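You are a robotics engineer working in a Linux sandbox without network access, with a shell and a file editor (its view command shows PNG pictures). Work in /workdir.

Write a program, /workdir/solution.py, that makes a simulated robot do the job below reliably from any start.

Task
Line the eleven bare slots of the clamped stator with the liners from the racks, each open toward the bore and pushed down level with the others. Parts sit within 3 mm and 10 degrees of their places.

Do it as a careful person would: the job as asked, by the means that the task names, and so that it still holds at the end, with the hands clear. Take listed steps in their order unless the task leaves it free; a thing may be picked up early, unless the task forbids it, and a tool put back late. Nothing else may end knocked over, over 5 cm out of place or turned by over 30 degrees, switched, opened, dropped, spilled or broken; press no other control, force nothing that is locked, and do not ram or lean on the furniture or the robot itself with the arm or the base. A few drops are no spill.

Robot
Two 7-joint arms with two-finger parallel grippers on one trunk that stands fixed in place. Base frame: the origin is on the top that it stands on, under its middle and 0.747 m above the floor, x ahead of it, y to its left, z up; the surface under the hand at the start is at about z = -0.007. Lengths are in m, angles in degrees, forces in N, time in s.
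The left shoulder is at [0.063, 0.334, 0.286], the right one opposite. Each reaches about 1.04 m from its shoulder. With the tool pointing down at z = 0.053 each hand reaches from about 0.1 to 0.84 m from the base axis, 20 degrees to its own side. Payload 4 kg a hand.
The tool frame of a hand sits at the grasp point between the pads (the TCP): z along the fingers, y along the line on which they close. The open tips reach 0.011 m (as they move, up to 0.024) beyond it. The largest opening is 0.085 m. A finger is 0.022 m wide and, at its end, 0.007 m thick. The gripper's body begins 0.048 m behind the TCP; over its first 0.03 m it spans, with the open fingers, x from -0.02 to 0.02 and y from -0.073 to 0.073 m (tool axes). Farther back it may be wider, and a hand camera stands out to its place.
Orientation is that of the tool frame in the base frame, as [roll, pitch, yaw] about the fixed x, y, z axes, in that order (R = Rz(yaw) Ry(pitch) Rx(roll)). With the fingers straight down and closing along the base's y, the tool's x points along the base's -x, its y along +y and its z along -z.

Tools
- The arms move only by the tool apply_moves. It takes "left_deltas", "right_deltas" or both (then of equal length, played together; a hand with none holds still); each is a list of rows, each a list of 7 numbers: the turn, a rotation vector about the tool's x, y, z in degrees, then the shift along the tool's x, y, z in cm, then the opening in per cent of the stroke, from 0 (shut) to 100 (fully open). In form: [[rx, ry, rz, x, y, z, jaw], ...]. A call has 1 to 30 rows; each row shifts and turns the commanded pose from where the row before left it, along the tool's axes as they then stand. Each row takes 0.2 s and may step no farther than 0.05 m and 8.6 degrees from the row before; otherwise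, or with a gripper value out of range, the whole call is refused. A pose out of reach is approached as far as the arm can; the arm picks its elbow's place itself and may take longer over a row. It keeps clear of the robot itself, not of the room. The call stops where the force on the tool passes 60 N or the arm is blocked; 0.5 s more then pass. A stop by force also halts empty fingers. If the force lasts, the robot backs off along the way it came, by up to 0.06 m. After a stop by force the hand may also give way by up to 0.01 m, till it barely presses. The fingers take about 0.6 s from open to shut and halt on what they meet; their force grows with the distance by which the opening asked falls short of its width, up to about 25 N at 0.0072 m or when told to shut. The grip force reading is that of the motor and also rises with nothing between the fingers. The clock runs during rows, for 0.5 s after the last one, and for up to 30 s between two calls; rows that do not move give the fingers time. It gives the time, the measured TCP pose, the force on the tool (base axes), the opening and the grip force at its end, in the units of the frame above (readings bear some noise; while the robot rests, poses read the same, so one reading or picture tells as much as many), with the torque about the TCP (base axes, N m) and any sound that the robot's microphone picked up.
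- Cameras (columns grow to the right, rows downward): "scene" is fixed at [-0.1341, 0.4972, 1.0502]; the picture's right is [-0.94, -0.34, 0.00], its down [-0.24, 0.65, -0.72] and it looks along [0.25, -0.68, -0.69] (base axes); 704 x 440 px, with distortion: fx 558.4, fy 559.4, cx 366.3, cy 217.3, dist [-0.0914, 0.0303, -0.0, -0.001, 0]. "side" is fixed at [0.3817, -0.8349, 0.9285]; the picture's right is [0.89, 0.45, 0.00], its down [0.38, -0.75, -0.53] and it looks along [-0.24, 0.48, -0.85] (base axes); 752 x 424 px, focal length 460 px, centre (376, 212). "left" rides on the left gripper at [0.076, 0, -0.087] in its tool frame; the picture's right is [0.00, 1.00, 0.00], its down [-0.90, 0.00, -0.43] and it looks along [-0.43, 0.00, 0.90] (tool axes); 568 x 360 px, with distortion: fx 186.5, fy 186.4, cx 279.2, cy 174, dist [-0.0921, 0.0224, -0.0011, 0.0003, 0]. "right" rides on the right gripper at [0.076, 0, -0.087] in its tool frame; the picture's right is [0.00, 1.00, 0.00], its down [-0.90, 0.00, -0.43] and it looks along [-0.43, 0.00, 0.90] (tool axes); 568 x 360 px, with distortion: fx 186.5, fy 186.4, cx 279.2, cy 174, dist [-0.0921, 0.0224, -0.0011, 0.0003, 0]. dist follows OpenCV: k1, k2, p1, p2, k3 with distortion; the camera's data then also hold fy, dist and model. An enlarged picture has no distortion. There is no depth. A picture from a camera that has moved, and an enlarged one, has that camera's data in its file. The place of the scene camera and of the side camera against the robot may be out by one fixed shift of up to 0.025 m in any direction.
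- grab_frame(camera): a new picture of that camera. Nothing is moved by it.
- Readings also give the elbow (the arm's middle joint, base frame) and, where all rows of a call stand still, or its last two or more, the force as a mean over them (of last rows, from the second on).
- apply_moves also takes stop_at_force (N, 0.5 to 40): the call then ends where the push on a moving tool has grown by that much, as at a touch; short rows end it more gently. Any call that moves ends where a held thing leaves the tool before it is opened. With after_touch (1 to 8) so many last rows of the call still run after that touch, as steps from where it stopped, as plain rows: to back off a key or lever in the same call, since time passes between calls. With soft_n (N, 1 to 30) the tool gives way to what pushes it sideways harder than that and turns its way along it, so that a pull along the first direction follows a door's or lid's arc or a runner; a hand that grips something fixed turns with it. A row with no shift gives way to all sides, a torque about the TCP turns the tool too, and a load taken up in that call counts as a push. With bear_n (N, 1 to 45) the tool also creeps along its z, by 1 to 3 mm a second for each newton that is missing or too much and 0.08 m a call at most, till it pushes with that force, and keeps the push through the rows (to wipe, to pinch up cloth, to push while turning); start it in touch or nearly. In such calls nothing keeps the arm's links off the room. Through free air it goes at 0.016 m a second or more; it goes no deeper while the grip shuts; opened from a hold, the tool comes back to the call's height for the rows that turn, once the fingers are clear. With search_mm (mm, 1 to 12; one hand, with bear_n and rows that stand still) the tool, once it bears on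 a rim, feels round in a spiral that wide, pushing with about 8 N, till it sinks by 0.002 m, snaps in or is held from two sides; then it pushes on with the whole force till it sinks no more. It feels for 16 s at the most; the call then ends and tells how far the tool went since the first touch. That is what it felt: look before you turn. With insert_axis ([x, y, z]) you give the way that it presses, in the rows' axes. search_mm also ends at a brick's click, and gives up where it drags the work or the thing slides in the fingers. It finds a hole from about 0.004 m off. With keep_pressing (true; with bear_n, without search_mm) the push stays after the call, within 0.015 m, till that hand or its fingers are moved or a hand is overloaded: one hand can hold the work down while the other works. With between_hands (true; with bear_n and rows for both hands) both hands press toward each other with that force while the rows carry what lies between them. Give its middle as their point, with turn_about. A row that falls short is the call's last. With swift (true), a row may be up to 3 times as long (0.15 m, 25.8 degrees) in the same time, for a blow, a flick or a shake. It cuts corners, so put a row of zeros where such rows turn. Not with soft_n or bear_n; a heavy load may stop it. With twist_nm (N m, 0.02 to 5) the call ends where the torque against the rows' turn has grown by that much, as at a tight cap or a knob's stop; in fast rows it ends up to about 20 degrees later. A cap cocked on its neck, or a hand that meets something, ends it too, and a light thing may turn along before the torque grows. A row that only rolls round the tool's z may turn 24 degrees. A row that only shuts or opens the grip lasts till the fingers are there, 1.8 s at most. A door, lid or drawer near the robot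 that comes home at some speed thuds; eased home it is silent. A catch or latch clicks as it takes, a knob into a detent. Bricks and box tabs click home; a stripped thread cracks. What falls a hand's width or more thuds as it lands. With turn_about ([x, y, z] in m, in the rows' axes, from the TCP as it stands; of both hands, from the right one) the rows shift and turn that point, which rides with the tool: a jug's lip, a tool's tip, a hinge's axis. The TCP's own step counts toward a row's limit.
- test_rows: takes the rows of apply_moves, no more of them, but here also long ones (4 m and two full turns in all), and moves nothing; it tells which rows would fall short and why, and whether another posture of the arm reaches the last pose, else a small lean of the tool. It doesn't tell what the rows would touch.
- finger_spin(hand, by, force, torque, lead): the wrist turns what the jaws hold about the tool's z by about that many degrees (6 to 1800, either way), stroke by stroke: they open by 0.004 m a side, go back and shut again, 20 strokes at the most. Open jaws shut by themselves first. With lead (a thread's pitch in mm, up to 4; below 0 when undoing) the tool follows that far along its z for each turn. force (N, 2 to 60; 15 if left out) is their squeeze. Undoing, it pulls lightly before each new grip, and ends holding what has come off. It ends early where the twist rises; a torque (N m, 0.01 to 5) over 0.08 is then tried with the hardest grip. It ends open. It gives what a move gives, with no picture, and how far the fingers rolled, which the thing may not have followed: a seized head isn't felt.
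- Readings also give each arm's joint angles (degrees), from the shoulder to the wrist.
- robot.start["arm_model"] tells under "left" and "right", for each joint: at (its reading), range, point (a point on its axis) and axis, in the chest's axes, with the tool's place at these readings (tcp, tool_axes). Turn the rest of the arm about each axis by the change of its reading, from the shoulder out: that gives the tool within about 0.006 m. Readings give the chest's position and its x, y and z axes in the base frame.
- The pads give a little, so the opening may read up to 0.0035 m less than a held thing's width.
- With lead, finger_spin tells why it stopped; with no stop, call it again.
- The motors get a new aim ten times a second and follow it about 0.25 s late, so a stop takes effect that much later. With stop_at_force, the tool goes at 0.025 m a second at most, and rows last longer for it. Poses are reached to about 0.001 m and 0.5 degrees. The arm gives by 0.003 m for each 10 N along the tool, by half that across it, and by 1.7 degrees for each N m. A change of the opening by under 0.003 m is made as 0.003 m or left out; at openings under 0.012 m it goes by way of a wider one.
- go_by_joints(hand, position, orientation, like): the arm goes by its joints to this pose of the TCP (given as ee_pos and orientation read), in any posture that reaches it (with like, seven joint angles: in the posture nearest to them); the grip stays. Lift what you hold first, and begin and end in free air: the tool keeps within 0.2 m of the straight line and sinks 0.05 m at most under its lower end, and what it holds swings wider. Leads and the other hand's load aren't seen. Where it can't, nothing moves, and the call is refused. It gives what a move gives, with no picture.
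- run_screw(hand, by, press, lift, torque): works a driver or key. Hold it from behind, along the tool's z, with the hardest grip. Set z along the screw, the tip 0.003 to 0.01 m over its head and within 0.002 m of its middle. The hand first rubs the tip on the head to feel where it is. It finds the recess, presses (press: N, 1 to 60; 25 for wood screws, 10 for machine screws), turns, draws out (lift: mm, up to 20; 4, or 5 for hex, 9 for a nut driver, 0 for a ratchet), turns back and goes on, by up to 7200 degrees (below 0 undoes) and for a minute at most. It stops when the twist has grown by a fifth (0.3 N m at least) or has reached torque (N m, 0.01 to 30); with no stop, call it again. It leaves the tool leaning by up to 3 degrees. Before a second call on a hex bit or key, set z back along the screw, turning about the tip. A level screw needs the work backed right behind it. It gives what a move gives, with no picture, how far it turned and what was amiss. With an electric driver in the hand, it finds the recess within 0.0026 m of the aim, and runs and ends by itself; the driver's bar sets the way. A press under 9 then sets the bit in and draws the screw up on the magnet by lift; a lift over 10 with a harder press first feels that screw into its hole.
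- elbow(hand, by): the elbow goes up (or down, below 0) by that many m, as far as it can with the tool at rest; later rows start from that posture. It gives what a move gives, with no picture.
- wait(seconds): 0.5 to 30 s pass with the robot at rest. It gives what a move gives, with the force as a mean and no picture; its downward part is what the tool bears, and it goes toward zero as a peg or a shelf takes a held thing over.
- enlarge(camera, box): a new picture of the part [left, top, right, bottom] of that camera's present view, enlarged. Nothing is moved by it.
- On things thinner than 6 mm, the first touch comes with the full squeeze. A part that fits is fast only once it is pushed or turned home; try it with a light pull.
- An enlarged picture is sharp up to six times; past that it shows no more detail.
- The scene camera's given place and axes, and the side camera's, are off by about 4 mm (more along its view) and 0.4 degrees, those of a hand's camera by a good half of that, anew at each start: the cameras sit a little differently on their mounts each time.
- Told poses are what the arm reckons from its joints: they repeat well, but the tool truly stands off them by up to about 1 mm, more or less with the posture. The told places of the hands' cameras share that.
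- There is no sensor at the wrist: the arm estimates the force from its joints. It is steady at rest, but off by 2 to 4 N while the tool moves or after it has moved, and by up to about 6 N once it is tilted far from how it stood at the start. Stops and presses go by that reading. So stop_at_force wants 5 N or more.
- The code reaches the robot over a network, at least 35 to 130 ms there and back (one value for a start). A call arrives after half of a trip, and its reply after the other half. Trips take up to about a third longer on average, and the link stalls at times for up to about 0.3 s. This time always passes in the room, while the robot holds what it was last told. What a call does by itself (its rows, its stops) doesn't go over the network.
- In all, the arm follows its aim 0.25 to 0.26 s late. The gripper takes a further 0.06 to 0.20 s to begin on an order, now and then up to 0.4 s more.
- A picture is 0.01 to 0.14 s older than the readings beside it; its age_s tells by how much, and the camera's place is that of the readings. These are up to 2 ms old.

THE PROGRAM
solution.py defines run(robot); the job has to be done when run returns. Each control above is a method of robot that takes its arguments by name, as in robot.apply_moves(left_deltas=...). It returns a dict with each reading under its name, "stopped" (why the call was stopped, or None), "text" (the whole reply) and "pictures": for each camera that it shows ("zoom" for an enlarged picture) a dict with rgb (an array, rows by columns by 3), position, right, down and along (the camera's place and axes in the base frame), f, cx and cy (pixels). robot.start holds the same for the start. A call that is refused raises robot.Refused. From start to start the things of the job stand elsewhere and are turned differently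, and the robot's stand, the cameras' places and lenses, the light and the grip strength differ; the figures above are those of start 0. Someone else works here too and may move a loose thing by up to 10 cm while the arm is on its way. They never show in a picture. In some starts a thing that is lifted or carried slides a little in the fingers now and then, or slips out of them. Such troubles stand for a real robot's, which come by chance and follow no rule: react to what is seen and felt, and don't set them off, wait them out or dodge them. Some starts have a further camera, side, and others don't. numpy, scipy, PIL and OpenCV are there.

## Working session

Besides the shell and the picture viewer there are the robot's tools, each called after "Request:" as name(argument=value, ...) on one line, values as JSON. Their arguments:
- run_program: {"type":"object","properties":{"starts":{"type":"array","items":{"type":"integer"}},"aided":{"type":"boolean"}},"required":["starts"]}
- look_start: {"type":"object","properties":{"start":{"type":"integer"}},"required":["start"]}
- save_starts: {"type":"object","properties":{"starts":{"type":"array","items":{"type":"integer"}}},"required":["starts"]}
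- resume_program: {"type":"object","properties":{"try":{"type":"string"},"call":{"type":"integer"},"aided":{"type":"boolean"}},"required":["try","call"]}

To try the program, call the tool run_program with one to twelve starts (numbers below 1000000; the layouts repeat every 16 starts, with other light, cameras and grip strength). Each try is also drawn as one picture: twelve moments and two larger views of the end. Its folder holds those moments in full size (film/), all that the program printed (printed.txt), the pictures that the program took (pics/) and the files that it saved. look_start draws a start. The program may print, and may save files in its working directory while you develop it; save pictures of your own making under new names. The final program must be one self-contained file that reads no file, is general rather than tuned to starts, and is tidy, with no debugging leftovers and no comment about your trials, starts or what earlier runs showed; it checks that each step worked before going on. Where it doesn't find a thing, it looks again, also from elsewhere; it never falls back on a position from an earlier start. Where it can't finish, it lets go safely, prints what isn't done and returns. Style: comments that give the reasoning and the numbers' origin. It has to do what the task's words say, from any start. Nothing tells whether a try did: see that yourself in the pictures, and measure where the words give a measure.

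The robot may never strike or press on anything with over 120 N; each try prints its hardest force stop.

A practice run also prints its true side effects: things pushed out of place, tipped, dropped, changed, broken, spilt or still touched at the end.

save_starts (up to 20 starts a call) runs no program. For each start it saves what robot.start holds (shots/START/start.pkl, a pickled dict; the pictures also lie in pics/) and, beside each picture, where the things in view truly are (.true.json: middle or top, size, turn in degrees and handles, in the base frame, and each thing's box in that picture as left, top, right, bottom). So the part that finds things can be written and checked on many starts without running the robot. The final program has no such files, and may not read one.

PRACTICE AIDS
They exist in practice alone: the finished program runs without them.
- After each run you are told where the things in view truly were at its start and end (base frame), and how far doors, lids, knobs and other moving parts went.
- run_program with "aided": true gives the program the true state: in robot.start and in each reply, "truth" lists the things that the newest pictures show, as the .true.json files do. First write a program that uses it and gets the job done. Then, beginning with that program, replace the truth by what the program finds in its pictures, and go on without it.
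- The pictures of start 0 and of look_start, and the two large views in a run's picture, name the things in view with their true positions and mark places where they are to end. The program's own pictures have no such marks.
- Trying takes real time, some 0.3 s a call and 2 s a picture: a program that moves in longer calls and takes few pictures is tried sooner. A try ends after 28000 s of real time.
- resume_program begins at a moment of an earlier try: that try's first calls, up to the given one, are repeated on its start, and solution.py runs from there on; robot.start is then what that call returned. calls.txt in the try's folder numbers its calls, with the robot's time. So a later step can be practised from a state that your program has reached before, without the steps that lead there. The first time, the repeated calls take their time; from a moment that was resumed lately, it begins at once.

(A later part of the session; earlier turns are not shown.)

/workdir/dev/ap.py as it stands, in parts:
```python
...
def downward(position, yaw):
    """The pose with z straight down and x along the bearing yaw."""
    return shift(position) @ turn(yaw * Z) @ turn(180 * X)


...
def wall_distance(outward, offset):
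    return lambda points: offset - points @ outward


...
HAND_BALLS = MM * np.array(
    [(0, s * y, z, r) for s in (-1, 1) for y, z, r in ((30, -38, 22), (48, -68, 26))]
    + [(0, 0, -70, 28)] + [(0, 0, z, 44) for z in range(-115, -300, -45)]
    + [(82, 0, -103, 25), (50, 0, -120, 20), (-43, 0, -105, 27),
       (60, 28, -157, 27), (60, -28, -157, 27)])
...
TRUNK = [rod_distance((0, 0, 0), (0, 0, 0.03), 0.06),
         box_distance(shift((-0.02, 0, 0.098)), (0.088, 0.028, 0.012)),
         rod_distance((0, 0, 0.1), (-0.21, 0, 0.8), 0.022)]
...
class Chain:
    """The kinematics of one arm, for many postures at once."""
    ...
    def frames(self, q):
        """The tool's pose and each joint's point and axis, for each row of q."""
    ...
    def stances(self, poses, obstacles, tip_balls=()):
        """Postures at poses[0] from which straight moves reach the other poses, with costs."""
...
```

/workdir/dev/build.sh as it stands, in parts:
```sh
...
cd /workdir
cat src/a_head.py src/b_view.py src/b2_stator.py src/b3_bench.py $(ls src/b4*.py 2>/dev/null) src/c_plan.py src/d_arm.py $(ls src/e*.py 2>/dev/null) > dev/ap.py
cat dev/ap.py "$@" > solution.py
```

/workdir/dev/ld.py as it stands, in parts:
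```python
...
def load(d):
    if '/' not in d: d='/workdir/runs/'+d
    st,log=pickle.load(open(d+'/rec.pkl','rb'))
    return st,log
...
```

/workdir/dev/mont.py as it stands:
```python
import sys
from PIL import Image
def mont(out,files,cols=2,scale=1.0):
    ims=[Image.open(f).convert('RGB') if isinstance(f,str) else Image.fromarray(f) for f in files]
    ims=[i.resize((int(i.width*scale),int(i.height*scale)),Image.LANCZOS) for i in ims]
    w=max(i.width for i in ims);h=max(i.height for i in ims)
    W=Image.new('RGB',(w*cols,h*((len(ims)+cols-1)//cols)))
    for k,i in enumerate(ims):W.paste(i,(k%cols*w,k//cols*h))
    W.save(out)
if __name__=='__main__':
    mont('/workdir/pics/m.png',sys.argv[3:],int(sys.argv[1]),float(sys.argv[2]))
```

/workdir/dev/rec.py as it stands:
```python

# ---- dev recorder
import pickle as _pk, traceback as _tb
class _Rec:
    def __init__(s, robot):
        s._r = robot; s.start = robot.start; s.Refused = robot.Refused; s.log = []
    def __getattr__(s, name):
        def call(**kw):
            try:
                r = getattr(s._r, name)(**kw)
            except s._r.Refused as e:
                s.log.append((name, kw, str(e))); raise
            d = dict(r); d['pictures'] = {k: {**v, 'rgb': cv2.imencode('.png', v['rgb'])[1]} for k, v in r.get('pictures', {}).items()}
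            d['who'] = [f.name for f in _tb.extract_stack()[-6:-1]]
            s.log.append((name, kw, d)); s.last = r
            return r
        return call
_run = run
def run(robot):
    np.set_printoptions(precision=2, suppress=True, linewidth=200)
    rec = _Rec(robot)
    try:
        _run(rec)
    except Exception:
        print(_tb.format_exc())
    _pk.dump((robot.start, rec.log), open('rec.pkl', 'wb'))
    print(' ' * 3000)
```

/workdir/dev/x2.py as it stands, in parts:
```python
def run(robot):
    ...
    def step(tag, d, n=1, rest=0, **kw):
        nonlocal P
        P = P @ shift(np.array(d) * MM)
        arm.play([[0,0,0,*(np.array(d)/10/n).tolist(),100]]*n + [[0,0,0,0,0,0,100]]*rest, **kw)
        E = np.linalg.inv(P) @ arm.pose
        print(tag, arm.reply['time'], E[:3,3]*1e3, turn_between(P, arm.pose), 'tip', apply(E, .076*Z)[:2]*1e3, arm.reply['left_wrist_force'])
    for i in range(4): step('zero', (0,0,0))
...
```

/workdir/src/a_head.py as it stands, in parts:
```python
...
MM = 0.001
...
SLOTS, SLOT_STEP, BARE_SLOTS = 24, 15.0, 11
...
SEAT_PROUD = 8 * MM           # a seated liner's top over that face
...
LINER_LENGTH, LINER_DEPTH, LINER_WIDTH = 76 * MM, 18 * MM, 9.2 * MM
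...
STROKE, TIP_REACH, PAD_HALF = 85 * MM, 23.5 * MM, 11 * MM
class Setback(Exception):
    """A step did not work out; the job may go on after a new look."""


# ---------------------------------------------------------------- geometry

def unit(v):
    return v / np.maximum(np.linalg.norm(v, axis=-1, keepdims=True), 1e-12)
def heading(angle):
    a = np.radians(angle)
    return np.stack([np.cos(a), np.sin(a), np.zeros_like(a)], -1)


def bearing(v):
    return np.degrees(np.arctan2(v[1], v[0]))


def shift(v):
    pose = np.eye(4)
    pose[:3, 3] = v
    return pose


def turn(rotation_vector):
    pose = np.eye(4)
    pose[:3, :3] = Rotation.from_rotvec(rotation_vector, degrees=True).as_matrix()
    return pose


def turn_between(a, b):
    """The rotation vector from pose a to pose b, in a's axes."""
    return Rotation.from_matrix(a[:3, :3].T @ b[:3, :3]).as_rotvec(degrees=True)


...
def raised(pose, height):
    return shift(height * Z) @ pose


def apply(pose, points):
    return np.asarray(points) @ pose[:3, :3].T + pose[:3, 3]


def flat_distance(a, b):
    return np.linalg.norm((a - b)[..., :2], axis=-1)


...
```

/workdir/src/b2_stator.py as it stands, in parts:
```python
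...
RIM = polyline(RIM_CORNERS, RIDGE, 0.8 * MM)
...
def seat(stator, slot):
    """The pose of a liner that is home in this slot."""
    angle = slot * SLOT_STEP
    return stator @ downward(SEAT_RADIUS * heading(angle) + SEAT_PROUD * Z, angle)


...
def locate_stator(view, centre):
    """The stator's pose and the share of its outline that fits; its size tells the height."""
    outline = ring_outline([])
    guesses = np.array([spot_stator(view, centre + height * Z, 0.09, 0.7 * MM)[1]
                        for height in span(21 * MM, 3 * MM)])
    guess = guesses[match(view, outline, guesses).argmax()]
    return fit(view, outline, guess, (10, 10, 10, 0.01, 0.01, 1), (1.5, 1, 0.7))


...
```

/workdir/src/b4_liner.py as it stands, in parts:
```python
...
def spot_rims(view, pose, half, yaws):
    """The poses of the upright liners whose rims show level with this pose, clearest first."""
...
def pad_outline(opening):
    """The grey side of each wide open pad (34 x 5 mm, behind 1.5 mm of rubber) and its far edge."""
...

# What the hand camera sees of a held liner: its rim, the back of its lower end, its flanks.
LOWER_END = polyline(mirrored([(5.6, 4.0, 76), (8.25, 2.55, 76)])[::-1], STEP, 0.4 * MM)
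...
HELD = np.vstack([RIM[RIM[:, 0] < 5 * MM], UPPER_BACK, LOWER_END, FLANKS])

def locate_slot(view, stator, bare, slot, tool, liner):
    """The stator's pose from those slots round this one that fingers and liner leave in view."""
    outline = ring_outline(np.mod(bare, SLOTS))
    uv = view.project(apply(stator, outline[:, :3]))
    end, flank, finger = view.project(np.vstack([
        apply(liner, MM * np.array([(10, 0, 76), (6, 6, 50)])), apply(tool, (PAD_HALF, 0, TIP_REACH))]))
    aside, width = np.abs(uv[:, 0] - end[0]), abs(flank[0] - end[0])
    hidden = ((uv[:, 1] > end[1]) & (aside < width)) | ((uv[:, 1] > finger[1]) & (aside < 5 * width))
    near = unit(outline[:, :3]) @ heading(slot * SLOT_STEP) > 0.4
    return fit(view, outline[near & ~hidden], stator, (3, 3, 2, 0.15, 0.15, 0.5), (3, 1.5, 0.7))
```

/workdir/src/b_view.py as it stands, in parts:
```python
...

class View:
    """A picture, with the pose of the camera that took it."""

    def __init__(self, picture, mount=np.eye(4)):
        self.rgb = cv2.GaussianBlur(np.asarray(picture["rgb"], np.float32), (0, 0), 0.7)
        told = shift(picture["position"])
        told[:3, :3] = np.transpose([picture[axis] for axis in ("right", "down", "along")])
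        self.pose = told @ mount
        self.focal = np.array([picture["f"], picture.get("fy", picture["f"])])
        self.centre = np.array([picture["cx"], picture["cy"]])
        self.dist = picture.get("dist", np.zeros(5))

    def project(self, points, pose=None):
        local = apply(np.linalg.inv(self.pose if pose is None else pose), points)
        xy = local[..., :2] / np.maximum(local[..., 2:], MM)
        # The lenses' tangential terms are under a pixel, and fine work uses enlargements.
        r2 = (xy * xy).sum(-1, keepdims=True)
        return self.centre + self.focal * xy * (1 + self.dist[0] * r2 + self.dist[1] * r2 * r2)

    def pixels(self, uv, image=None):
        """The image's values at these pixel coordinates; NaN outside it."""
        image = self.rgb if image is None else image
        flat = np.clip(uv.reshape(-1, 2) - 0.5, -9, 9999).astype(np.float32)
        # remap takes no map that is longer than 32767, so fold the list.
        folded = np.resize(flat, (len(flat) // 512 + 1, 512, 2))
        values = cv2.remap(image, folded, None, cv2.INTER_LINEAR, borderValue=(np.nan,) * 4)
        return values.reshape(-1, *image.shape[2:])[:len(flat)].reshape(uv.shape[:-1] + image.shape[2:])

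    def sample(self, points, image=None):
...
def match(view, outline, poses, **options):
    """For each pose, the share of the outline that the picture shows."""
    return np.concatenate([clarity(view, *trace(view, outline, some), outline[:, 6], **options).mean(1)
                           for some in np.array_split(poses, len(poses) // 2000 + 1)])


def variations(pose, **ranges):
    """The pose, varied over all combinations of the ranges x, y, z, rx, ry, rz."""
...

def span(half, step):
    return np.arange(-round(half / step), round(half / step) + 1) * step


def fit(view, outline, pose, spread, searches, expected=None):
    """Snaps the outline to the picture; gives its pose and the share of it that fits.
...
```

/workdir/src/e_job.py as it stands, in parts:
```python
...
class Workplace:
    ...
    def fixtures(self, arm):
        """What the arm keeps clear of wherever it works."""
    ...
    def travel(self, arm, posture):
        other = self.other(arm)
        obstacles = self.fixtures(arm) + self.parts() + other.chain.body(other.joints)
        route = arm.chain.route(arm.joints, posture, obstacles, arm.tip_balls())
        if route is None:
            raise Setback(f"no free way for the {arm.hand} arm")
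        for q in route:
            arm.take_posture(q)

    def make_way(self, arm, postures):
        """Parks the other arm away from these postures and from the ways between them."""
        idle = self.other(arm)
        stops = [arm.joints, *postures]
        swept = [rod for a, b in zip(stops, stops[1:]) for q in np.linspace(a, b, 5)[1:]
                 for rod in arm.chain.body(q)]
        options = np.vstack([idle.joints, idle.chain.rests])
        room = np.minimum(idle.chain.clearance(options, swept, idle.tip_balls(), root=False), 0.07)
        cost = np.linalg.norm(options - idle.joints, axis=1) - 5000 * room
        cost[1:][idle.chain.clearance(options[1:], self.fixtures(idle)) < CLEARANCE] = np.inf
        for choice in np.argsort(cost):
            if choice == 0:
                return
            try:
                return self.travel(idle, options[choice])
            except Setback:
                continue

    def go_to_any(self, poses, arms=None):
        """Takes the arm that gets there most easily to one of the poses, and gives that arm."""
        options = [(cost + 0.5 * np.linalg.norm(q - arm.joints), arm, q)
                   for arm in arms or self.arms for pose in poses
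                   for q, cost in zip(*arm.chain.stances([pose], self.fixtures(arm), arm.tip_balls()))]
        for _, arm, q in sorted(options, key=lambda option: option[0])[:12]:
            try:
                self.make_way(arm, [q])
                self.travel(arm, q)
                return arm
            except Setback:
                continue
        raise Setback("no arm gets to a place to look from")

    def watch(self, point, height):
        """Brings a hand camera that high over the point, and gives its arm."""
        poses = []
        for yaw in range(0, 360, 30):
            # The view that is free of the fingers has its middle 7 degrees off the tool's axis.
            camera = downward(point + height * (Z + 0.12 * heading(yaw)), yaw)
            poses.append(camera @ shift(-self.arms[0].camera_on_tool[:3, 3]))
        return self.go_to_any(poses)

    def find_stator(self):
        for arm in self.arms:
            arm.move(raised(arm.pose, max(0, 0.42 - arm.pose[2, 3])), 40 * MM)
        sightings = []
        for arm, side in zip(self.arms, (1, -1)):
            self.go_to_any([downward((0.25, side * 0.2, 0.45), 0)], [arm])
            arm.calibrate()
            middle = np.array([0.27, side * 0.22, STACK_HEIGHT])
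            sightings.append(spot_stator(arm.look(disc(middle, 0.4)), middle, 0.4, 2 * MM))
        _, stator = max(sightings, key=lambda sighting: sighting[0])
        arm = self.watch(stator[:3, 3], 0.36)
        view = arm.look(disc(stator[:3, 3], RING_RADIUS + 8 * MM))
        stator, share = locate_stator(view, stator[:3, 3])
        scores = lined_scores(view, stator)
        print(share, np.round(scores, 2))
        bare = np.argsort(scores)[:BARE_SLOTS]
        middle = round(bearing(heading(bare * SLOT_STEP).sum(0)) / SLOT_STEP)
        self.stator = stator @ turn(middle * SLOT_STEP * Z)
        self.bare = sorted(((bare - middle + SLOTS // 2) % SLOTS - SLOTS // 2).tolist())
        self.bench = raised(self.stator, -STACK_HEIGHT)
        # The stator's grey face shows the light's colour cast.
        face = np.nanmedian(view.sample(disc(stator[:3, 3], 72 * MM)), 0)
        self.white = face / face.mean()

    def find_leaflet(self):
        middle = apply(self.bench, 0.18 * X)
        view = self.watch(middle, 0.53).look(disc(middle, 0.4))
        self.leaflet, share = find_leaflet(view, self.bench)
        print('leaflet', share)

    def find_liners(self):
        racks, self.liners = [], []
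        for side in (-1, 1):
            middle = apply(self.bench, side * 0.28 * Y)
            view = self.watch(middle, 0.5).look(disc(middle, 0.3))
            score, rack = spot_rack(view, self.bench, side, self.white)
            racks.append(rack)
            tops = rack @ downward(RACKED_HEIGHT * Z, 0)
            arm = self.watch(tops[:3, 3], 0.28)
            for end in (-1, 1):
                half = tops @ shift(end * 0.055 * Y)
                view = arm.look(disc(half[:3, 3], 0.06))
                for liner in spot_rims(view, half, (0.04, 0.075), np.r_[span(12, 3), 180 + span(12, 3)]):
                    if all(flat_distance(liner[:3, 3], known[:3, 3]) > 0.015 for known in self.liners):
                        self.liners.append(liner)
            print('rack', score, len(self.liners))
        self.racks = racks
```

```bash
cd /workdir && python3 - <<'E'
p='src/b_view.py';s=open(p).read()
a=s.index('class View');b=s.index('    def pixels')
s=s[:a]+'''class View:
    """A picture, with the pose of the camera that took it (as told, unless known better)."""

    def __init__(self, picture, pose=None):
        self.rgb = cv2.GaussianBlur(np.asarray(picture["rgb"], np.float32), (0, 0), 0.7)
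        if pose is None:
            pose = shift(picture["position"])
            pose[:3, :3] = np.transpose([picture[axis] for axis in ("right", "down", "along")])
        self.pose = pose
        self.focal = np.array([picture["f"], picture.get("fy", picture["f"])])
        self.centre = np.array([picture["cx"], picture["cy"]])
        self.dist = picture.get("dist", np.zeros(5))

    def project(self, points, pose=None):
        local = apply(np.linalg.inv(self.pose if pose is None else pose), points)
        xy = local[..., :2] / np.maximum(local[..., 2:], MM)
        # The lenses' tangential terms are under a pixel, and fine work uses enlargements.
        r2 = (xy * xy).sum(-1, keepdims=True)
        return self.centre + self.focal * xy * (1 + self.dist[0] * r2 + self.dist[1] * r2 * r2)

'''+s[b:]
s=s.replace('''def span(half, step):''','''def best_match(view, outline, poses, **options):
    return poses[match(view, outline, poses, **options).argmax()]


def span(half, step):''')
open(p,'w').write(s)

p='src/b2_stator.py';s=open(p).read()
s=s.replace('''    guess = guesses[match(view, outline, guesses).argmax()]
    return fit(view, outline, guess,''','''    return fit(view, outline, best_match(view, outline, guesses),''')
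open(p,'w').write(s)

p='src/b4_liner.py';s=open(p).read()
s=s.replace('''# What the hand camera sees''','''def locate_tool(view, tool, opening):
    """Where the pads show the tool to be, and the share of their outline that fits."""
    outline = pad_outline(opening)
    poses = variations(tool, x=span(9 * MM, MM), y=span(8 * MM, 0.7 * MM), z=span(10 * MM, MM))
    guess = best_match(view, outline[::3], poses, reach=3, full=0.5)
    return fit(view, outline, guess, (3, 3, 3, 0.2, 0.2, 0.2), (1, 0.6, 0.4), tool)


# What the hand camera sees''')
s=s.replace('''def locate_slot(''','''def locate_held(view, liner):
    """The pose of the liner in the fingers, near the expected one, and the share that fits."""
    poses = variations(liner, x=span(2 * MM, 0.25 * MM), y=span(0.6 * MM, 0.3 * MM), ry=span(2, 0.2), rz=span(4, 2))
    guess = best_match(view, HELD, poses, reach=2)
    return fit(view, HELD, guess, (0.6, 0.5, 0.6, 0.7, 1, 2), (1, 0.6, 0.4), liner)


def locate_slot(''')
s=s.replace('''    return fit(view, outline[near & ~hidden], stator, (3, 3, 2, 0.15, 0.15, 0.5), (3, 1.5, 0.7))
''','''    outline = outline[near & ~hidden]
    # Under half the slots' 15 mm pitch, so that no slot is taken for its neighbour.
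    offsets = span(6 * MM, 0.5 * MM)
    guess = best_match(view, outline, variations(stator, x=offsets, y=offsets), reach=2, full=0.5)
    return fit(view, outline, guess, (3, 3, 2, 0.15, 0.15, 0.5), (1.5, 1, 0.7), stator)
''')
open(p,'w').write(s)
E
cat > src/d_arm.py <<'E'
# ---------------------------------------------------------------- the arms

def finger_balls(opening):
    return [(0, side * (opening / 2 + y), z, 14 * MM)
            for side in (-1, 1) for y, z in ((2 * MM, 12 * MM), (7 * MM, -10 * MM))]


class Arm:
    """One arm with its gripper and hand camera."""

    def __init__(self, robot, hand):
        self.robot, self.hand, self.reply = robot, hand, robot.start
        self.chain = Chain(robot.start, hand)
        self.aim, self.opening = self.pose, STROKE   # as last commanded
        self.lens = View(robot.start["pictures"][hand])
        self.camera = np.linalg.inv(self.pose) @ self.lens.pose   # in the tool frame
        self.held = None   # the pose of the liner in the fingers, in the tool frame

    @property
    def pose(self):
        pose = shift(self.reply[self.hand + "_ee_pos"])
        angles = self.reply[self.hand + "_orientation"]
        pose[:3, :3] = Rotation.from_euler("xyz", angles, degrees=True).as_matrix()
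        return pose

    @property
    def joints(self):
        return np.array(self.reply[self.hand + "_joint angles"], float)

    @property
    def width(self):
        return self.reply[self.hand + "_grip_width"]

    def tip_balls(self):
        """Balls that cover the fingers as they stand, and what they hold."""
        balls = finger_balls(self.width)
        if self.held is not None:
            balls += [(*apply(self.held, z * Z), 11 * MM) for z in np.linspace(0, LINER_LENGTH - 5 * MM, 6)]
        return balls

    def note(self, reply, aim):
        """Takes in a move's reply; False if the move was stopped or fell short."""
        self.reply = reply
        arrived = not reply["stopped"] and np.linalg.norm((self.pose - aim)[:3, 3]) < 3 * MM
        self.aim = aim if arrived else self.pose
        if self.held is not None and self.width < LINER_WIDTH / 2:
            self.held = None
            raise Setback("a liner slipped out of the fingers")
        return arrived

    def move(self, pose, step=20 * MM, **options):
        """Moves straight to the pose, by that step a row; False if it did not get there."""
        start = self.aim
        twist, way = turn_between(start, pose), (pose - start)[:3, 3]
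        count = int(max(np.linalg.norm(way) / step, np.linalg.norm(twist) / 5)) + 1
        poses = [shift(way * t) @ start @ turn(twist * t) for t in np.linspace(0, 1, count + 1)]
        rows = [np.r_[twist / count, 100 * way / count @ here[:3, :3], 100 * self.opening / STROKE].tolist()
                for here in poses[:-1]]
        for first in range(0, count, 30):
            reply = self.robot.apply_moves(**{self.hand + "_deltas": rows[first:first + 30]}, **options)
            if not self.note(reply, poses[min(first + 30, count)]):
                return False
        return True

    def lift(self, height, step=20 * MM, **options):
        return self.move(raised(self.aim, height), step, **options)

    def settle(self, pose, point):
        """Moves to the pose and trims it till this point of the tool is where it belongs."""
        self.move(pose)
        # The arm follows in steps of about 1 mm, so the demand is eased from try to try.
        for tolerance in MM * np.array([0.35, 0.5, 0.65, 0.8]):
            miss = (apply(pose, point) - apply(self.pose, point)) * (1, 1, 0)
            if np.linalg.norm(miss) < tolerance:
                break
            self.move(shift(miss) @ self.aim)

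    def grip(self, opening):
        self.opening = opening
        rows = [[0, 0, 0, 0, 0, 0, 100 * opening / STROKE]] * 2
        self.note(self.robot.apply_moves(**{self.hand + "_deltas": rows}), self.aim)

    def take_posture(self, q):
        pose = self.chain.frames(q[None])[0][0]
        angles = Rotation.from_matrix(pose[:3, :3]).as_euler("xyz", degrees=True)
        try:
            reply = self.robot.go_by_joints(hand=self.hand, position=pose[:3, 3].tolist(),
                                            orientation=angles.tolist(), like=q.tolist())
        except self.robot.Refused as refusal:
            raise Blocked(f"the {self.hand} arm refused a move: {refusal}") from None
        if not self.note(reply, pose):
            raise Blocked(f"the {self.hand} arm was stopped on its way")

    def look(self, points):
        """An enlarged picture that takes in these points."""
        camera = self.pose @ self.camera
        uv = self.lens.project(points, camera)
        box = np.clip([uv.min(0) - 2, uv.max(0) + 2], 0, self.lens.rgb.shape[1::-1])
        reply = self.robot.enlarge(camera=self.hand, box=box.astype(int).ravel().tolist())
        return View(reply["pictures"]["zoom"], camera)

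    def calibrate(self):
        """Corrects the camera's place on the hand by where it sees the pads; False if it doesn't."""
        self.grip(STROKE)
        view = self.look(apply(self.pose, MM * np.array([(11, -58, -30), (11, 58, -30), (11, 0, 15)])))
        seen, share = locate_tool(view, self.pose, self.width)
        if share > 0.7:
            self.camera = np.linalg.inv(seen) @ view.pose
        return share > 0.7


E
python3 - <<'E'
p='/workdir/src/a_head.py';s=open(p).read()
s=s.replace('''new look."""
''','''new look."""


class Blocked(Setback):
    """An arm did not get to where it was sent."""
''')
open(p,'w').write(s)
p='/workdir/src/e_job.py';s=open(p).read()
s=s.replace('raise Setback(f"no free way','raise Blocked(f"no free way').replace("except Setback:","except Blocked:").replace('raise Setback("no arm gets','raise Blocked("no arm gets')
s=s.replace("camera_on_tool","camera").replace("np.linspace(a, b, 5)[1:]","np.linspace(a, b, 5)")
s=s.replace("        print(share, np.round(scores, 2))\n","").replace("        print('leaflet', share)\n","").replace("            print('rack', score, len(self.liners))\n","")
s=s.replace('''        bare = np.argsort(scores)[:BARE_SLOTS]
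        middle = round(bearing(heading(bare * SLOT_STEP).sum(0)) / SLOT_STEP)
''','''        middle = ndimage.uniform_filter1d(np.minimum(scores, 0.3), BARE_SLOTS, mode="wrap").argmin()
''').replace("sorted(((bare - middle + SLOTS // 2) % SLOTS - SLOTS // 2).tolist())","list(range(-5, 6))")
open(p,'w').write(s)
E
cat > src/f_line.py <<'E'
# ---------------------------------------------------------------- the job

PICK_OPENING = 18 * MM   # 4 mm to spare beside the liner, and 6 mm to its neighbours in the rack
CARRY = LINER_LENGTH + 28 * MM   # lifted by this, a liner clears the others and the clamps' bolts
PITCHES = (0, -10, 10, -20, 20)


def grasp(pitch):
    """The tool in the liner's frame: pads over its upper 26 mm, leaning about their middle."""
    return shift(MM * np.array([2, 0, 12])) @ turn(-pitch * Y) @ shift(-10 * MM * Z)


def leaflet_order(slot):
    """The middle slot, then its four neighbours, then the rest; each side in one go."""
    step = (abs(slot) > 0) + (abs(slot) > 2)
    return step, (slot < 0) == (step == 1), abs(slot)


class Job(Workplace):
    """Takes the liners from the racks to the slots."""

    def stance(self, arm, tool, lowest):
        """The best posture over this tool pose from which the hand can go down to it: (cost, q)."""
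        q, cost = arm.chain.stances([raised(tool, height) for height in (CARRY, lowest)],
                                    self.fixtures(arm), finger_balls(PICK_OPENING))
        return (cost.min(), q[cost.argmin()]) if len(q) else (np.inf, None)

    def plan(self):
        """For each bare slot a liner, with an arm and a lean of the hand that suit both."""
        ways = list(itertools.product(self.arms, PITCHES))
        slots = sorted(self.bare, key=leaflet_order)
        seats = [seat(self.stator, slot) for slot in slots]
        picks = [[self.stance(arm, liner @ grasp(pitch), 0) for arm, pitch in ways] for liner in self.liners]
        places = [[self.stance(arm, home @ grasp(pitch), 0.02) for arm, pitch in ways] for home in seats]
        cost = np.empty((len(slots), len(picks), len(ways)))
        for i, j, k in np.ndindex(cost.shape):
            # Squared, the way's length pairs each rack with the slots on its own side.
            cost[i, j, k] = (places[i][k][0] + picks[j][k][0] + 3 * abs(ways[k][1])
                             + 500 * flat_distance(seats[i][:3, 3], self.liners[j][:3, 3]) ** 2)
        steps = []
        for i, j in zip(*linear_sum_assignment(np.minimum(cost.min(2), 1e6))):
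            k = cost[i, j].argmin()
            if np.isfinite(cost[i, j, k]):
                steps.append((*ways[k], self.liners[j], picks[j][k][1], slots[i], places[i][k][1]))
        return steps

    def pick(self, arm, liner, pitch):
        """Takes the liner under the hand out of its rack."""
        arm.opening = PICK_OPENING
        arm.move(raised(liner @ grasp(pitch), 0.05))
        view = arm.look(apply(liner, [(-0.025, -0.05, 0), (0.025, 0.05, 0)]))
        found = spot_rims(view, liner, 22 * MM, span(9, 3))
        if not found or flat_distance(found[0][:3, 3], liner[:3, 3]) > 8 * MM:
            raise Setback("a liner is no longer where it was seen")
        liner, _ = fit(view, RIM, found[0], (5, 5, 0.01, 0.01, 0.01, 5), (0.6, 0.4))
        arm.move(raised(liner @ grasp(pitch), 0.034))
        if not arm.lift(-0.034, 4 * MM, stop_at_force=8):
            raise Setback("the fingers met something on their way round a liner")
        arm.grip(0)
        if abs(arm.width - LINER_WIDTH) > 2.5 * MM:
            arm.grip(PICK_OPENING)
            raise Setback("the fingers did not close on a liner")
        arm.held = np.linalg.inv(arm.pose) @ liner
        arm.held[1, 3] = 0   # the fingers centre it
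        arm.lift(CARRY, 12 * MM)

    def sight(self, arm, slot):
        """Finds the held liner and its slot in one picture, so that the camera's errors cancel."""
        liner = arm.pose @ arm.held
        view = arm.look(apply(liner, MM * np.array([(-12, 0, -4), (22, -40, 90), (22, 40, 90)])))
        liner, share = locate_held(view, liner)
        arm.held = np.linalg.inv(arm.pose) @ liner
        stator, share = locate_slot(view, self.stator, self.bare, slot, arm.pose, liner)
        return seat(stator, slot)

    def insert(self, arm, slot):
        """Puts the held liner half way into the slot, lets go, and gives the pose of its seat."""
        entry, end = LINER_LENGTH - SEAT_PROUD, LINER_LENGTH * Z
        home = self.sight(arm, slot)
        for nudge in MM * np.array([0, 0.7, -0.7, 1.4, -1.4]):
            arm.move(raised(home, entry + 7 * MM) @ np.linalg.inv(arm.held))
            home = self.sight(arm, slot)
            arm.settle(raised(home @ shift(nudge * X), entry + 3 * MM) @ np.linalg.inv(arm.held),
                       apply(arm.held, end))
            if (arm.lift(-9 * MM, 1.5 * MM, stop_at_force=6)
                    and arm.lift(home[2, 3] + TIP_REACH + 6 * MM - arm.aim[2, 3], 4 * MM, stop_at_force=12)):
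                arm.held = None
                arm.grip(PICK_OPENING)
                return home
            arm.lift(home[2, 3] + entry + 7 * MM - (arm.pose @ arm.held)[2, 3], 8 * MM)
        raise Setback("a liner does not go into its slot")

    def push_home(self, arm, home, pitch):
        """Presses the liner down with the shut fingers, and checks by touch that it is level."""
        arm.lift(0.034)
        arm.grip(0)
        # A leaning fingertip touches with one corner, which the shift brings over the liner.
        level = home @ shift(-0.2 * MM * pitch * X) @ turn(-pitch * Y) @ shift(-TIP_REACH * Z)
        arm.move(raised(level, arm.aim[2, 3] - level[2, 3]))
        arm.move(raised(level, 4 * MM), 5 * MM, stop_at_force=20)
        arm.move(raised(level, -5 * MM), MM, stop_at_force=8)
        print('   push', round((arm.pose - level)[2, 3] * 1e3, 1), arm.reply[arm.hand + '_wrist_force'], bool(arm.reply['stopped']))
        arm.move(raised(level, 0.08))

    def line_slots(self):
        for arm, pitch, liner, over_rack, slot, over_slot in self.plan():
            print(arm.reply['time'], arm.hand, pitch, slot, liner[:2, 3])
            self.make_way(arm, [over_rack, over_slot])
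            self.travel(arm, over_rack)
            self.pick(arm, liner, pitch)
            self.travel(arm, over_slot)
            self.push_home(arm, self.insert(arm, slot), pitch)
            self.bare.remove(slot)


def run(robot):
    job = Job(robot)
    job.find_stator()
    job.find_leaflet()
    for _ in range(4):
        try:
            job.find_liners()
            job.line_slots()
            break
        except Setback as setback:
            print(setback)
            for arm in job.arms:
                arm.lift(max(0, 0.2 - arm.aim[2, 3]))
            if any(arm.held is not None for arm in job.arms):
                break
    print('bare', job.bare)
E
sed -i 's/src\/e\*.py/src\/[ef]*.py/' dev/build.sh
cat > dev/tr.py <<'E'

# ---- dev tracing
_lh, _ls, _note, _settle = locate_held, locate_slot, Arm.note, Arm.settle
def locate_held(view, liner, *a):
    r = _lh(view, liner, *a); E = np.linalg.inv(liner) @ r[0]
    print('   held', round(r[1], 2), E[:3, 3] * 1e3, turn_between(liner, r[0]), 'tip', (apply(E, .076 * Z) - .076 * Z) * 1e3, end=' ')
    return r
def locate_slot(view, stator, *a):
    r = _ls(view, stator, *a); print('| slot', round(r[1], 2), (r[0] - stator)[:3, 3] * 1e3); return r
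def note(self, reply, aim):
    import inspect
    who = [f.function for f in inspect.stack()[1:5]]
    extra = {k: v for k, v in reply.items() if not k.startswith(('left', 'right', 'chest')) and k not in ('time', 'stopped', 'text', 'pictures', 'truth')}
    off = np.array(reply[self.hand + '_ee_pos']) - aim[:3, 3]
    if ((reply['stopped'] or np.linalg.norm(off) > .003) and 'push_home' not in who) or any('sound' in k or 'hear' in k for k in extra):
        print('   !!', reply['time'], who, reply['stopped'], reply[self.hand + '_wrist_force'], reply[self.hand + '_grip_width'], off * 1e3, extra)
    return _note(self, reply, aim)
Arm.note = note
def settle(self, pose, point):
    t = self.reply['time']; _settle(self, pose, point)
    print('   settle', round(self.reply['time'] - t, 1), ((apply(self.pose, point) - apply(pose, point)) @ pose[:3, :3]) * 1e3)
Arm.settle = settle
E
dev/build.sh dev/tr.py dev/rec.py; python3 -c "import solution"
```

```text
(no output)
```

Request:
run_program(starts=[4,8], aided=true)

```text
start 4: the program ran to its end; ended at 445 s after 282 calls; force stops 0; side effects: none; picture: runs/012_start4/film.png
truly, at the start (base frame, m): short slot liner middle [0.265, 0.315, 0.043], turned -97.0 degrees; short slot liner middle [0.261, 0.283, 0.043], turned -97.0 degrees; short slot liner middle [0.257, 0.251, 0.043], turned -97.0 degrees; short slot liner middle [0.253, 0.22, 0.043], turned -97.0 degrees; short slot liner middle [0.249, 0.188, 0.043], turned -97.0 degrees; short slot liner middle [0.244, 0.156, 0.043], turned -97.0 degrees; short slot liner middle [0.251, -0.264, 0.043], turned -120.0 degrees; short slot liner middle [0.235, -0.292, 0.043], turned -120.0 degrees; short slot liner middle [0.219,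 -0.319, 0.043], turned -120.0 degrees; short slot liner middle [0.203, -0.347, 0.043], turned -120.0 degrees; short slot liner middle [0.187, -0.374, 0.043], turned -120.0 degrees; lining leaflet middle [0.477, -0.215, 0.13], turned -96.0 degrees; short liner rack middle [0.219, -0.319, 0.012], turned -120.0 degrees; long liner rack middle [0.255, 0.235, 0.012], turned -97.0 degrees
truly, at the end (base frame, m): short slot liner middle [0.237, -0.008, 0.047], turned -22.0 degrees; short slot liner middle [0.25, -0.016, 0.047], turned -37.0 degrees; short slot liner middle [0.261, -0.025, 0.047], turned -52.0 degrees; short slot liner middle [0.269, -0.038, 0.047], turned -69.0 degrees; short slot liner middle [0.273, -0.053, 0.047], turned -81.0 degrees; short slot liner middle [0.273, -0.068, 0.047], turned -95.0 degrees; short slot liner middle [0.269, -0.082, 0.047], turned -112.0 degrees; short slot liner middle [0.251, -0.107, 0.047], turned -141.0 degrees; short slot liner middle [0.239, -0.114, 0.047], turned -157.0 degrees; short slot liner middle [0.224, -0.118, 0.047], turned -172.0 degrees; short slot liner middle [0.261, -0.096, 0.047], turned -127.0 degrees; long liner rack middle [0.255, 0.235, 0.012], turned -97.0 degrees; lining leaflet middle [0.477, -0.215, 0.13], turned -96.0 degrees; short liner rack middle [0.219, -0.319, 0.012], turned -120.0 degrees

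start 8: the program ran to its end; ended at 388 s after 252 calls; force stops 0; side effects: none; picture: runs/012_start8/film.png
truly, at the start (base frame, m): short slot liner middle [0.073, -0.058, 0.046], turned -31.0 degrees; short slot liner middle [0.1, -0.075, 0.046], turned -31.0 degrees; short slot liner middle [0.127, -0.091, 0.046], turned -31.0 degrees; short slot liner middle [0.155, -0.107, 0.046], turned -31.0 degrees; short slot liner middle [0.182, -0.124, 0.046], turned -31.0 degrees; short slot liner middle [0.21, -0.14, 0.046], turned -31.0 degrees; short slot liner middle [0.492, -0.441, 0.046], turned -82.0 degrees; short slot liner middle [0.496, -0.472, 0.046], turned -82.0 degrees; short slot liner middle [0.5, -0.504, 0.046], turned -82.0 degrees; short slot liner middle [0.505, -0.536, 0.046], turned -82.0 degrees; short slot liner middle [0.509, -0.567, 0.046], turned -82.0 degrees; lining leaflet middle [0.588, -0.165, 0.132], turned -51.0 degrees; short liner rack middle [0.5, -0.504, 0.015], turned -82.0 degrees
truly, at the end (base frame, m): short slot liner middle [0.073, -0.058, 0.046], turned -31.0 degrees; short slot liner middle [0.326, -0.244, 0.05], turned -5.0 degrees; short slot liner middle [0.312, -0.245, 0.05], turned 10.0 degrees; short slot liner middle [0.341, -0.248, 0.05], turned -20.0 degrees; short slot liner middle [0.354, -0.254, 0.05], turned -36.0 degrees; short slot liner middle [0.365, -0.265, 0.05], turned -50.0 degrees; short slot liner middle [0.373, -0.277, 0.05], turned -65.0 degrees; short slot liner middle [0.378, -0.292, 0.05], turned -80.0 degrees; short slot liner middle [0.379, -0.307, 0.05], turned -95.0 degrees; short slot liner middle [0.375, -0.321, 0.05], turned -107.0 degrees; short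 slot liner middle [0.368, -0.335, 0.05], turned -124.0 degrees; long liner rack middle [0.141, -0.099, 0.015], turned -31.0 degrees; lining leaflet middle [0.588, -0.165, 0.132], turned -51.0 degrees; short liner rack middle [0.5, -0.504, 0.015], turned -82.0 degrees
```

```bash
cd /workdir && for s in 4 8; do cat runs/012_start$s/printed.txt | sed 's/ *$//'; done
```

```text
40.2 right 0 0 [0.25 0.16]
   held 0.67 [ 0.03 -0.16  0.08] [-0.34  0.1  -0.16] tip [0.17 0.3  0.07] | slot 0.85 [-0.6  -0.71 -0.28]
   held 0.76 [-0.08  0.04  0.1 ] [ 0.01  0.02 -0.29] tip [-0.05  0.02  0.1 ] | slot 0.82 [-0.94 -0.58 -0.32]
   settle 1.3 [-0.01  0.11  0.52]
   push -0.0 [-1.5, 0.5, 1.5] True
80.1 right 0 1 [0.25 0.19]
   held 0.7 [-0.02 -0.22  0.05] [-0.46 -0.18 -0.46] tip [-0.26  0.39  0.05] | slot 0.86 [-0.6  -0.49 -0.33]
   held 0.79 [-0.1   0.05  0.13] [ 0.09 -0.01  0.14] tip [-0.11 -0.07  0.13] | slot 0.78 [-0.85 -0.6  -0.76]
   settle 2.1 [-0.11 -0.26  0.18]
   push 0.3 [-1.0, -1.3, 2.1] True
110.8 right 0 2 [0.25 0.22]
   held 0.64 [ 0.21 -0.15  0.04] [-0.03 -0.01 -0.44] tip [ 0.19 -0.12  0.04] | slot 0.81 [-0.57 -0.67 -0.5 ]
   held 0.74 [ 0.05  0.08 -0.06] [0.04 0.01 0.01] tip [ 0.06  0.03 -0.06] | slot 0.81 [-1.13 -0.83 -0.58]
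   settle 1.3 [-0.13  0.1   0.27]
   push 0.2 [0.8, -0.5, 0.2] True
49.4 left 0 -1 [ 0.25 -0.26]
   held 0.68 [ 0.01  0.21 -0.3 ] [-0.19 -0.   -2.57] tip [ 0.01  0.47 -0.3 ] | slot 0.89 [-1.16 -0.42 -0.56]
   held 0.85 [-0.22 -0.34  0.2 ] [-0.05  0.08  2.96] tip [-0.12 -0.28  0.2 ] | slot 0.87 [-1.36 -0.41 -0.66]
   settle 2.8 [ 0.28 -0.02  0.19]
   push 0.6 [1.1, 0.3, 3.4] True
147.9 right 20 -2 [ 0.19 -0.38]
   held 0.98 [-0.08  0.02  0.02] [-0.06 -0.22  0.44] tip [-0.38  0.1   0.02] | slot 0.75 [-0.77 -0.61 -0.28]
   held 0.96 [-0.17 -0.02  0.09] [-0.02  0.07  0.05] tip [-0.08  0.01  0.09] | slot 0.78 [-0.51 -0.73 -0.28]
   settle 4.3 [ 0.47 -0.67  0.07]
   push 3.2 [-0.6, 0.5, 2.9] True
187.1 left 0 -3 [ 0.23 -0.29]
   held 0.65 [0.11 0.01 0.04] [-0.27 -0.13 -0.72] tip [-0.06  0.37  0.04] | slot 0.77 [-1.25 -0.91 -0.01]
   held 0.83 [-0.11 -0.06  0.1 ] [0.11 0.1  1.36] tip [ 0.02 -0.2   0.1 ] | slot 0.77 [-1.33 -0.68 -0.2 ]
   settle 2.7 [ 0.42  0.25 -0.01]
   push -0.1 [0.8, -1.3, 2.4] True
259.6 left 0 -4 [ 0.22 -0.32]
   held 0.69 [ 0.2  -0.71 -0.03] [-0.54 -0.18  2.24] tip [-0.05  0.01 -0.04] | slot 0.7 [-1.4  -0.85  0.47]
   held 0.79 [-0.14  0.58  0.13] [ 0.41  0.05 -1.9 ] tip [-0.07  0.03  0.13] | slot 0.65 [-1.49 -0.6  -0.42]
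   settle 3.5 [0.6  0.13 0.23]
   push 0.1 [0.5, -0.1, 2.6] True
293.3 left 0 -5 [ 0.2  -0.35]
   held 0.67 [-0.13  0.49 -0.16] [-0.04  0.01 -2.18] tip [-0.11  0.55 -0.16] | slot 0.77 [-1.52 -0.82 -0.67]
   held 0.78 [ 0.17 -0.51  0.02] [-0.33 -0.17  1.76] tip [-0.06 -0.08  0.02] | slot 0.75 [-1.49 -0.32 -0.86]
   settle 1.3 [0.13 0.05 0.05]
   push 0.5 [0.9, -0.4, 3.6] True
294.1 right 0 3 [0.26 0.25]
   held 0.72 [-0.06 -0.71 -0.2 ] [-0.65  0.    1.43] tip [-0.06  0.15 -0.21] | slot 0.72 [-0.68 -0.55 -0.5 ]
   held 0.7 [0.01 0.28 0.05] [ 0.01 -0.08 -3.12] tip [-0.1   0.28  0.05] | slot 0.74 [-0.96 -0.6  -0.49]
   settle 1.3 [-0.18 -0.13  0.71]
   push 0.3 [0.1, -0.2, 2.5] True
372.1 right 0 4 [0.26 0.28]
   held 0.73 [ 0.   -0.52 -0.25] [-0.27 -0.18  1.78] tip [-0.24 -0.17 -0.26] | slot 0.75 [-0.77 -0.29  0.05]
   held 0.77 [-0.03  0.53 -0.12] [ 0.33  0.08 -1.61] tip [ 0.07  0.09 -0.12] | slot 0.68 [-1.28 -0.56 -0.41]
   settle 4.2 [ 0.96 -0.05 -0.44]
   push 0.3 [-1.0, 0.4, 0.8] True
410.2 right 0 5 [0.27 0.31]
   held 0.69 [-0.29 -0.16 -0.29] [-0.13  0.71  0.91] tip [ 0.65  0.02 -0.3 ] | slot 0.7 [-0.72 -0.1   0.16]
   held 0.7 [ 0.12  0.81 -0.23] [ 0.44  0.01 -3.91] tip [ 0.11  0.22 -0.23] | slot 0.62 [-0.85 -0.15  0.13]
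   settle 1.3 [ 0.27  0.09 -0.57]
   push -0.5 [0.6, -0.1, 1.9] True
bare []

38.7 left 0 0 [ 0.21 -0.14]
   held 0.59 [-0.04  0.5  -0.1 ] [ 0.16  0.01 -1.33] tip [-0.03  0.29 -0.1 ] | slot 0.84 [-0.    0.27  0.2 ]
   held 0.82 [-0.03 -0.63  0.07] [-0.53  0.05  0.81] tip [0.04 0.08 0.06] | slot 0.79 [-0.35  0.14  0.19]
   settle 3.6 [-0.38  0.69 -0.21]
   push -0.4 [1.3, -0.4, 7.0] False
77.0 left 0 1 [ 0.18 -0.12]
   held 0.7 [ 0.74 -1.03  0.14] [-0.45 -0.12  6.15] tip [ 0.55 -0.44  0.14] | slot 0.86 [-0.19  0.18 -0.01]
   held 0.75 [ 0.15 -0.06 -0.11] [ 0.04 -0.02  0.61] tip [ 0.13 -0.1  -0.11] | slot 0.77 [-0.24  0.3   0.17]
   settle 2.8 [0.27 0.34 0.22]
   push 0.1 [0.7, 2.4, 8.8] False
109.9 left 0 2 [ 0.15 -0.11]
   held 0.7 [-0.46  0.71 -0.59] [ 0.45  0.   -2.09] tip [-0.46  0.11 -0.6 ] | slot 0.79 [-0.03  0.07  0.17]
   held 0.79 [-0.01 -0.6  -0.07] [-0.41 -0.    2.05] tip [-0.02 -0.05 -0.07] | slot 0.76 [-0.52  0.18 -0.22]
   settle 1.3 [0.23 0.06 0.53]
   push 0.3 [1.5, -3.0, 1.8] True
32.8 right 0 -1 [ 0.49 -0.44]
   held 0.63 [ 0.11 -0.61 -0.27] [-0.52  0.05  2.22] tip [ 0.17  0.08 -0.27] | slot 0.83 [-0.    0.19 -0.02]
   held 0.87 [-0.11  0.59  0.15] [ 0.3  -0.04 -2.5 ] tip [-0.17  0.2   0.14] | slot 0.84 [-0.23 -0.04 -0.42]
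   settle 4.3 [0.25 0.39 0.23]
   push 0.2 [0.8, 0.5, 2.5] True
183.6 right 0 -2 [ 0.5  -0.47]
   held 0.68 [-0.14  0.44 -0.49] [ 0.24 -0.13 -2.42] tip [-0.31  0.12 -0.49] | slot 0.78 [ 0.08  0.27 -0.13]
   held 0.78 [-0.16 -0.28 -0.03] [ 0.04 -0.12  3.21] tip [-0.32 -0.33 -0.03] | slot 0.77 [0.17 0.33 0.05]
   settle 1.3 [0.03 0.26 0.38]
   push -0.1 [1.3, 0.2, 2.3] True
213.2 right 0 -3 [ 0.5 -0.5]
   held 0.64 [ 0.14  0.15 -0.05] [ 0.23 -0.08  0.97] tip [ 0.03 -0.16 -0.05] | slot 0.76 [-0.02  0.02  0.48]
   held 0.83 [ 0.09 -0.08  0.09] [-0.1  -0.05 -0.04] tip [0.02 0.04 0.09] | slot 0.7 [0.05 0.28 0.63]
   settle 2.8 [ 0.15  0.19 -0.29]
   push -0.6 [1.1, 0.3, 2.5] True
245.2 right 0 -4 [ 0.5  -0.54]
   held 0.64 [ 0.22 -0.1   0.03] [-0.15 -0.04  0.21] tip [0.17 0.1  0.03] | slot 0.71 [ 0.18 -0.16  0.78]
   held 0.75 [-0.02 -0.   -0.09] [0.03 0.07 0.06] tip [ 0.07 -0.04 -0.09] | slot 0.71 [-0.17  0.16  0.37]
   settle 2.8 [-0.07  0.39  0.27]
   push -0.2 [-1.1, 0.6, 3.8] True
278.6 right 0 -5 [ 0.51 -0.57]
   held 0.68 [ 0.23  0.48 -0.1 ] [ 0.44 -0.15 -2.01] tip [ 0.02 -0.1  -0.11] | slot 0.78 [-0.14 -0.01  0.26]
   held 0.72 [ 0.09 -0.46 -0.12] [-0.29  0.09  2.02] tip [ 0.21 -0.08 -0.12] | slot 0.78 [-0.32 -0.04 -0.05]
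   settle 2.0 [-0.   -0.42  0.28]
   push 0.2 [-0.8, -0.5, 2.2] True
149.4 left -10 3 [ 0.1  -0.07]
   held 0.68 [-0.1   0.04  0.17] [ 0.04 -0.09 -0.28] tip [-0.21 -0.02  0.17] | slot 0.79 [ 0.1   0.23 -0.35]
   held 0.66 [0.07 0.02 0.01] [-0.01 -0.08  0.16] tip [-0.04  0.02  0.01] | slot 0.74 [-0.13  0.2  -0.01]
   settle 1.2 [-0.16 -0.29  0.35]
   push 1.9 [2.1, -1.2, 3.8] True
352.4 left 0 4 [ 0.13 -0.09]
   held 0.72 [ 0.17  0.7  -0.11] [ 0.44 -0.15 -1.69] tip [-0.03  0.12 -0.12] | slot 0.7 [0.26 0.6  0.34]
   held 0.72 [ 0.11 -0.45  0.01] [-0.16 -0.01  2.56] tip [ 0.1  -0.24  0.  ] | slot 0.74 [0.1  0.5  0.34]
   settle 2.1 [ 0.29  0.16 -0.14]
   push -0.7 [0.1, -0.8, 8.1] False
bare [5]
```

View /workdir/runs/012_start4/film.png

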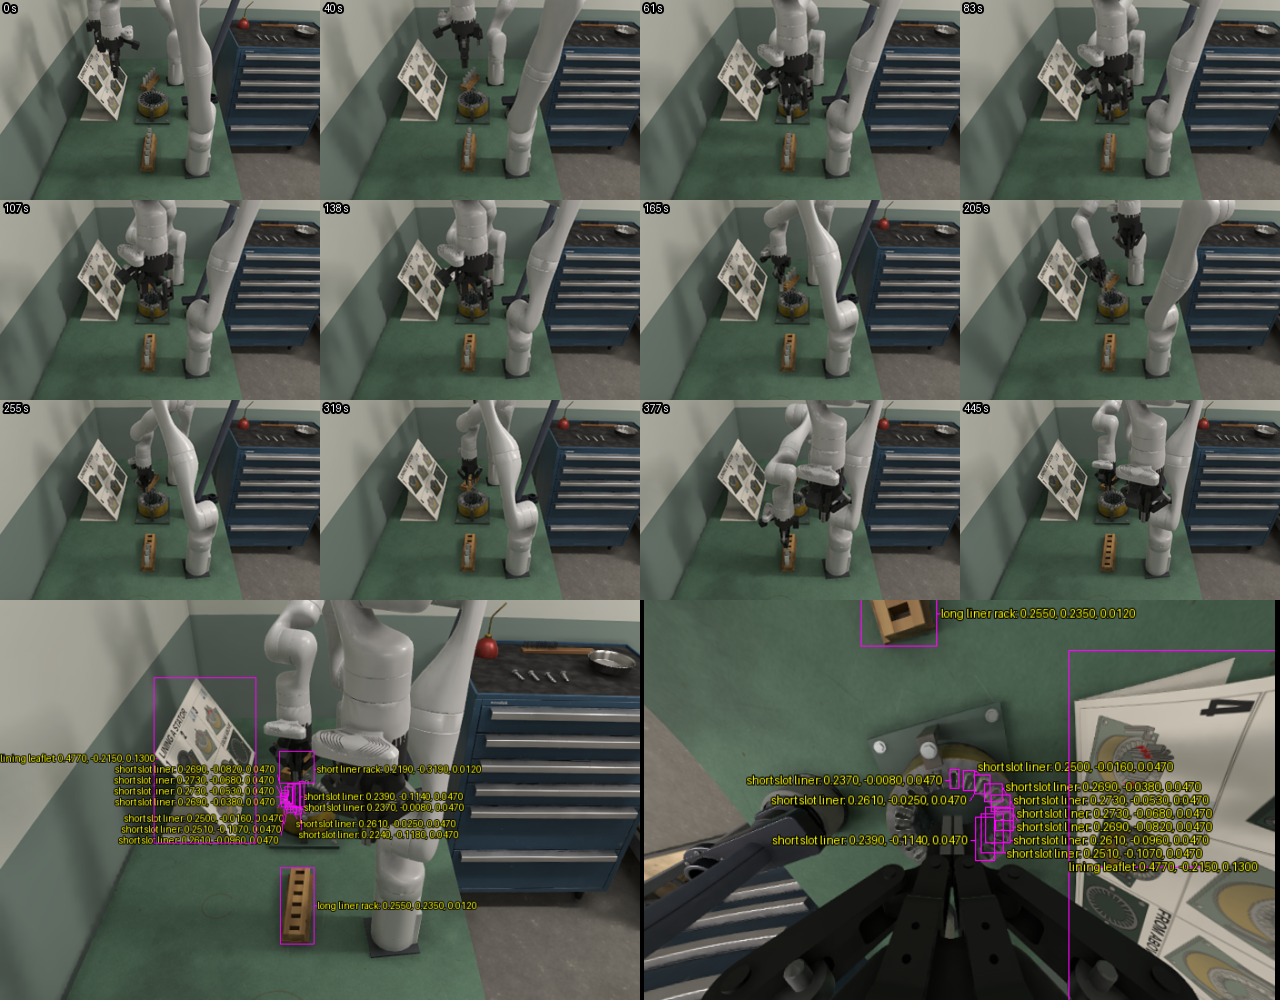

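```bash
cd /workdir && cat > dev/t13.py <<'E'
from ap import *;import pickle
np.set_printoptions(precision=1,suppress=True,linewidth=200)
for s,p,yaw in((8,(.073,-.058,.084),59),(9,(.084,-.061,.082),-40),(9,(.063,-.086,.082),-40),(9,(.001,-.159,.082),-40)):
  st=pickle.load(open(f'shots/{s}/start.pkl','rb'));L=downward(p,yaw);print(s,p)
  for pitch in(-30,-20,-10,0,10,20):
    T=L@grasp(pitch);B=np.vstack([HAND_BALLS,finger_balls(.018)])
    g=np.min([d(apply(T,B[:,:3]))-B[:,3] for d in TRUNK],0);k=g.argmin()
    print(' ',pitch,round(g[k]*1e3,1),B[k]*1e3,[len(Chain(st,h).stances([raised(T,.1),T],[wall_distance(-Z,0)])[0]) for h in('left','right')])
E
python3 dev/t13.py; python3 dev/mont.py 3 1 runs/008_start2/{g2,g3,m1,mastscene,mastside,g1}.png
```

```text
8 (0.073, -0.058, 0.084)
  -30 11.6 [  0. -30. -38.  22.] [15, 0]
  -20 5.8 [  0. -30. -38.  22.] [15, 0]
  -10 0.0 [  0. -30. -38.  22.] [17, 12]
  0 -5.7 [  0. -30. -38.  22.] [19, 20]
  10 -11.1 [  0. -30. -38.  22.] [18, 19]
  20 -14.9 [  0. -30. -38.  22.] [19, 19]
9 (0.084, -0.061, 0.082)
  -30 -22.7 [ -43.    0. -105.   27.] [21, 14]
  -20 -5.9 [ -43.    0. -105.   27.] [22, 16]
  -10 9.8 [  0. -30. -38.  22.] [19, 17]
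  0 17.3 [  0. -30. -38.  22.] [21, 16]
  10 24.9 [  0. -30. -38.  22.] [18, 17]
  20 25.3 [  0. -11.  12.  14.] [15, 0]
9 (0.063, -0.086, 0.082)
  -30 -45.7 [   0.    0. -295.   44.] [24, 15]
  -20 -7.0 [ -43.    0. -105.   27.] [22, 15]
  -10 11.2 [  0. -30. -38.  22.] [20, 17]
  0 18.4 [  0. -30. -38.  22.] [21, 13]
  10 25.8 [  0. -30. -38.  22.] [19, 0]
  20 33.0 [  0. -30. -38.  22.] [16, 0]
9 (0.001, -0.159, 0.082)
  -30 9.2 [   0.    0. -295.   44.] [24, 15]
  -20 27.2 [   0.    0. -295.   44.] [22, 13]
  -10 66.8 [   0.    0. -295.   44.] [23, 9]
  0 76.8 [  0. -48. -68.  26.] [24, 0]
  10 82.6 [  0. -11.  12.  14.] [21, 0]
  20 82.4 [  0. -11.  12.  14.] [20, 0]
```

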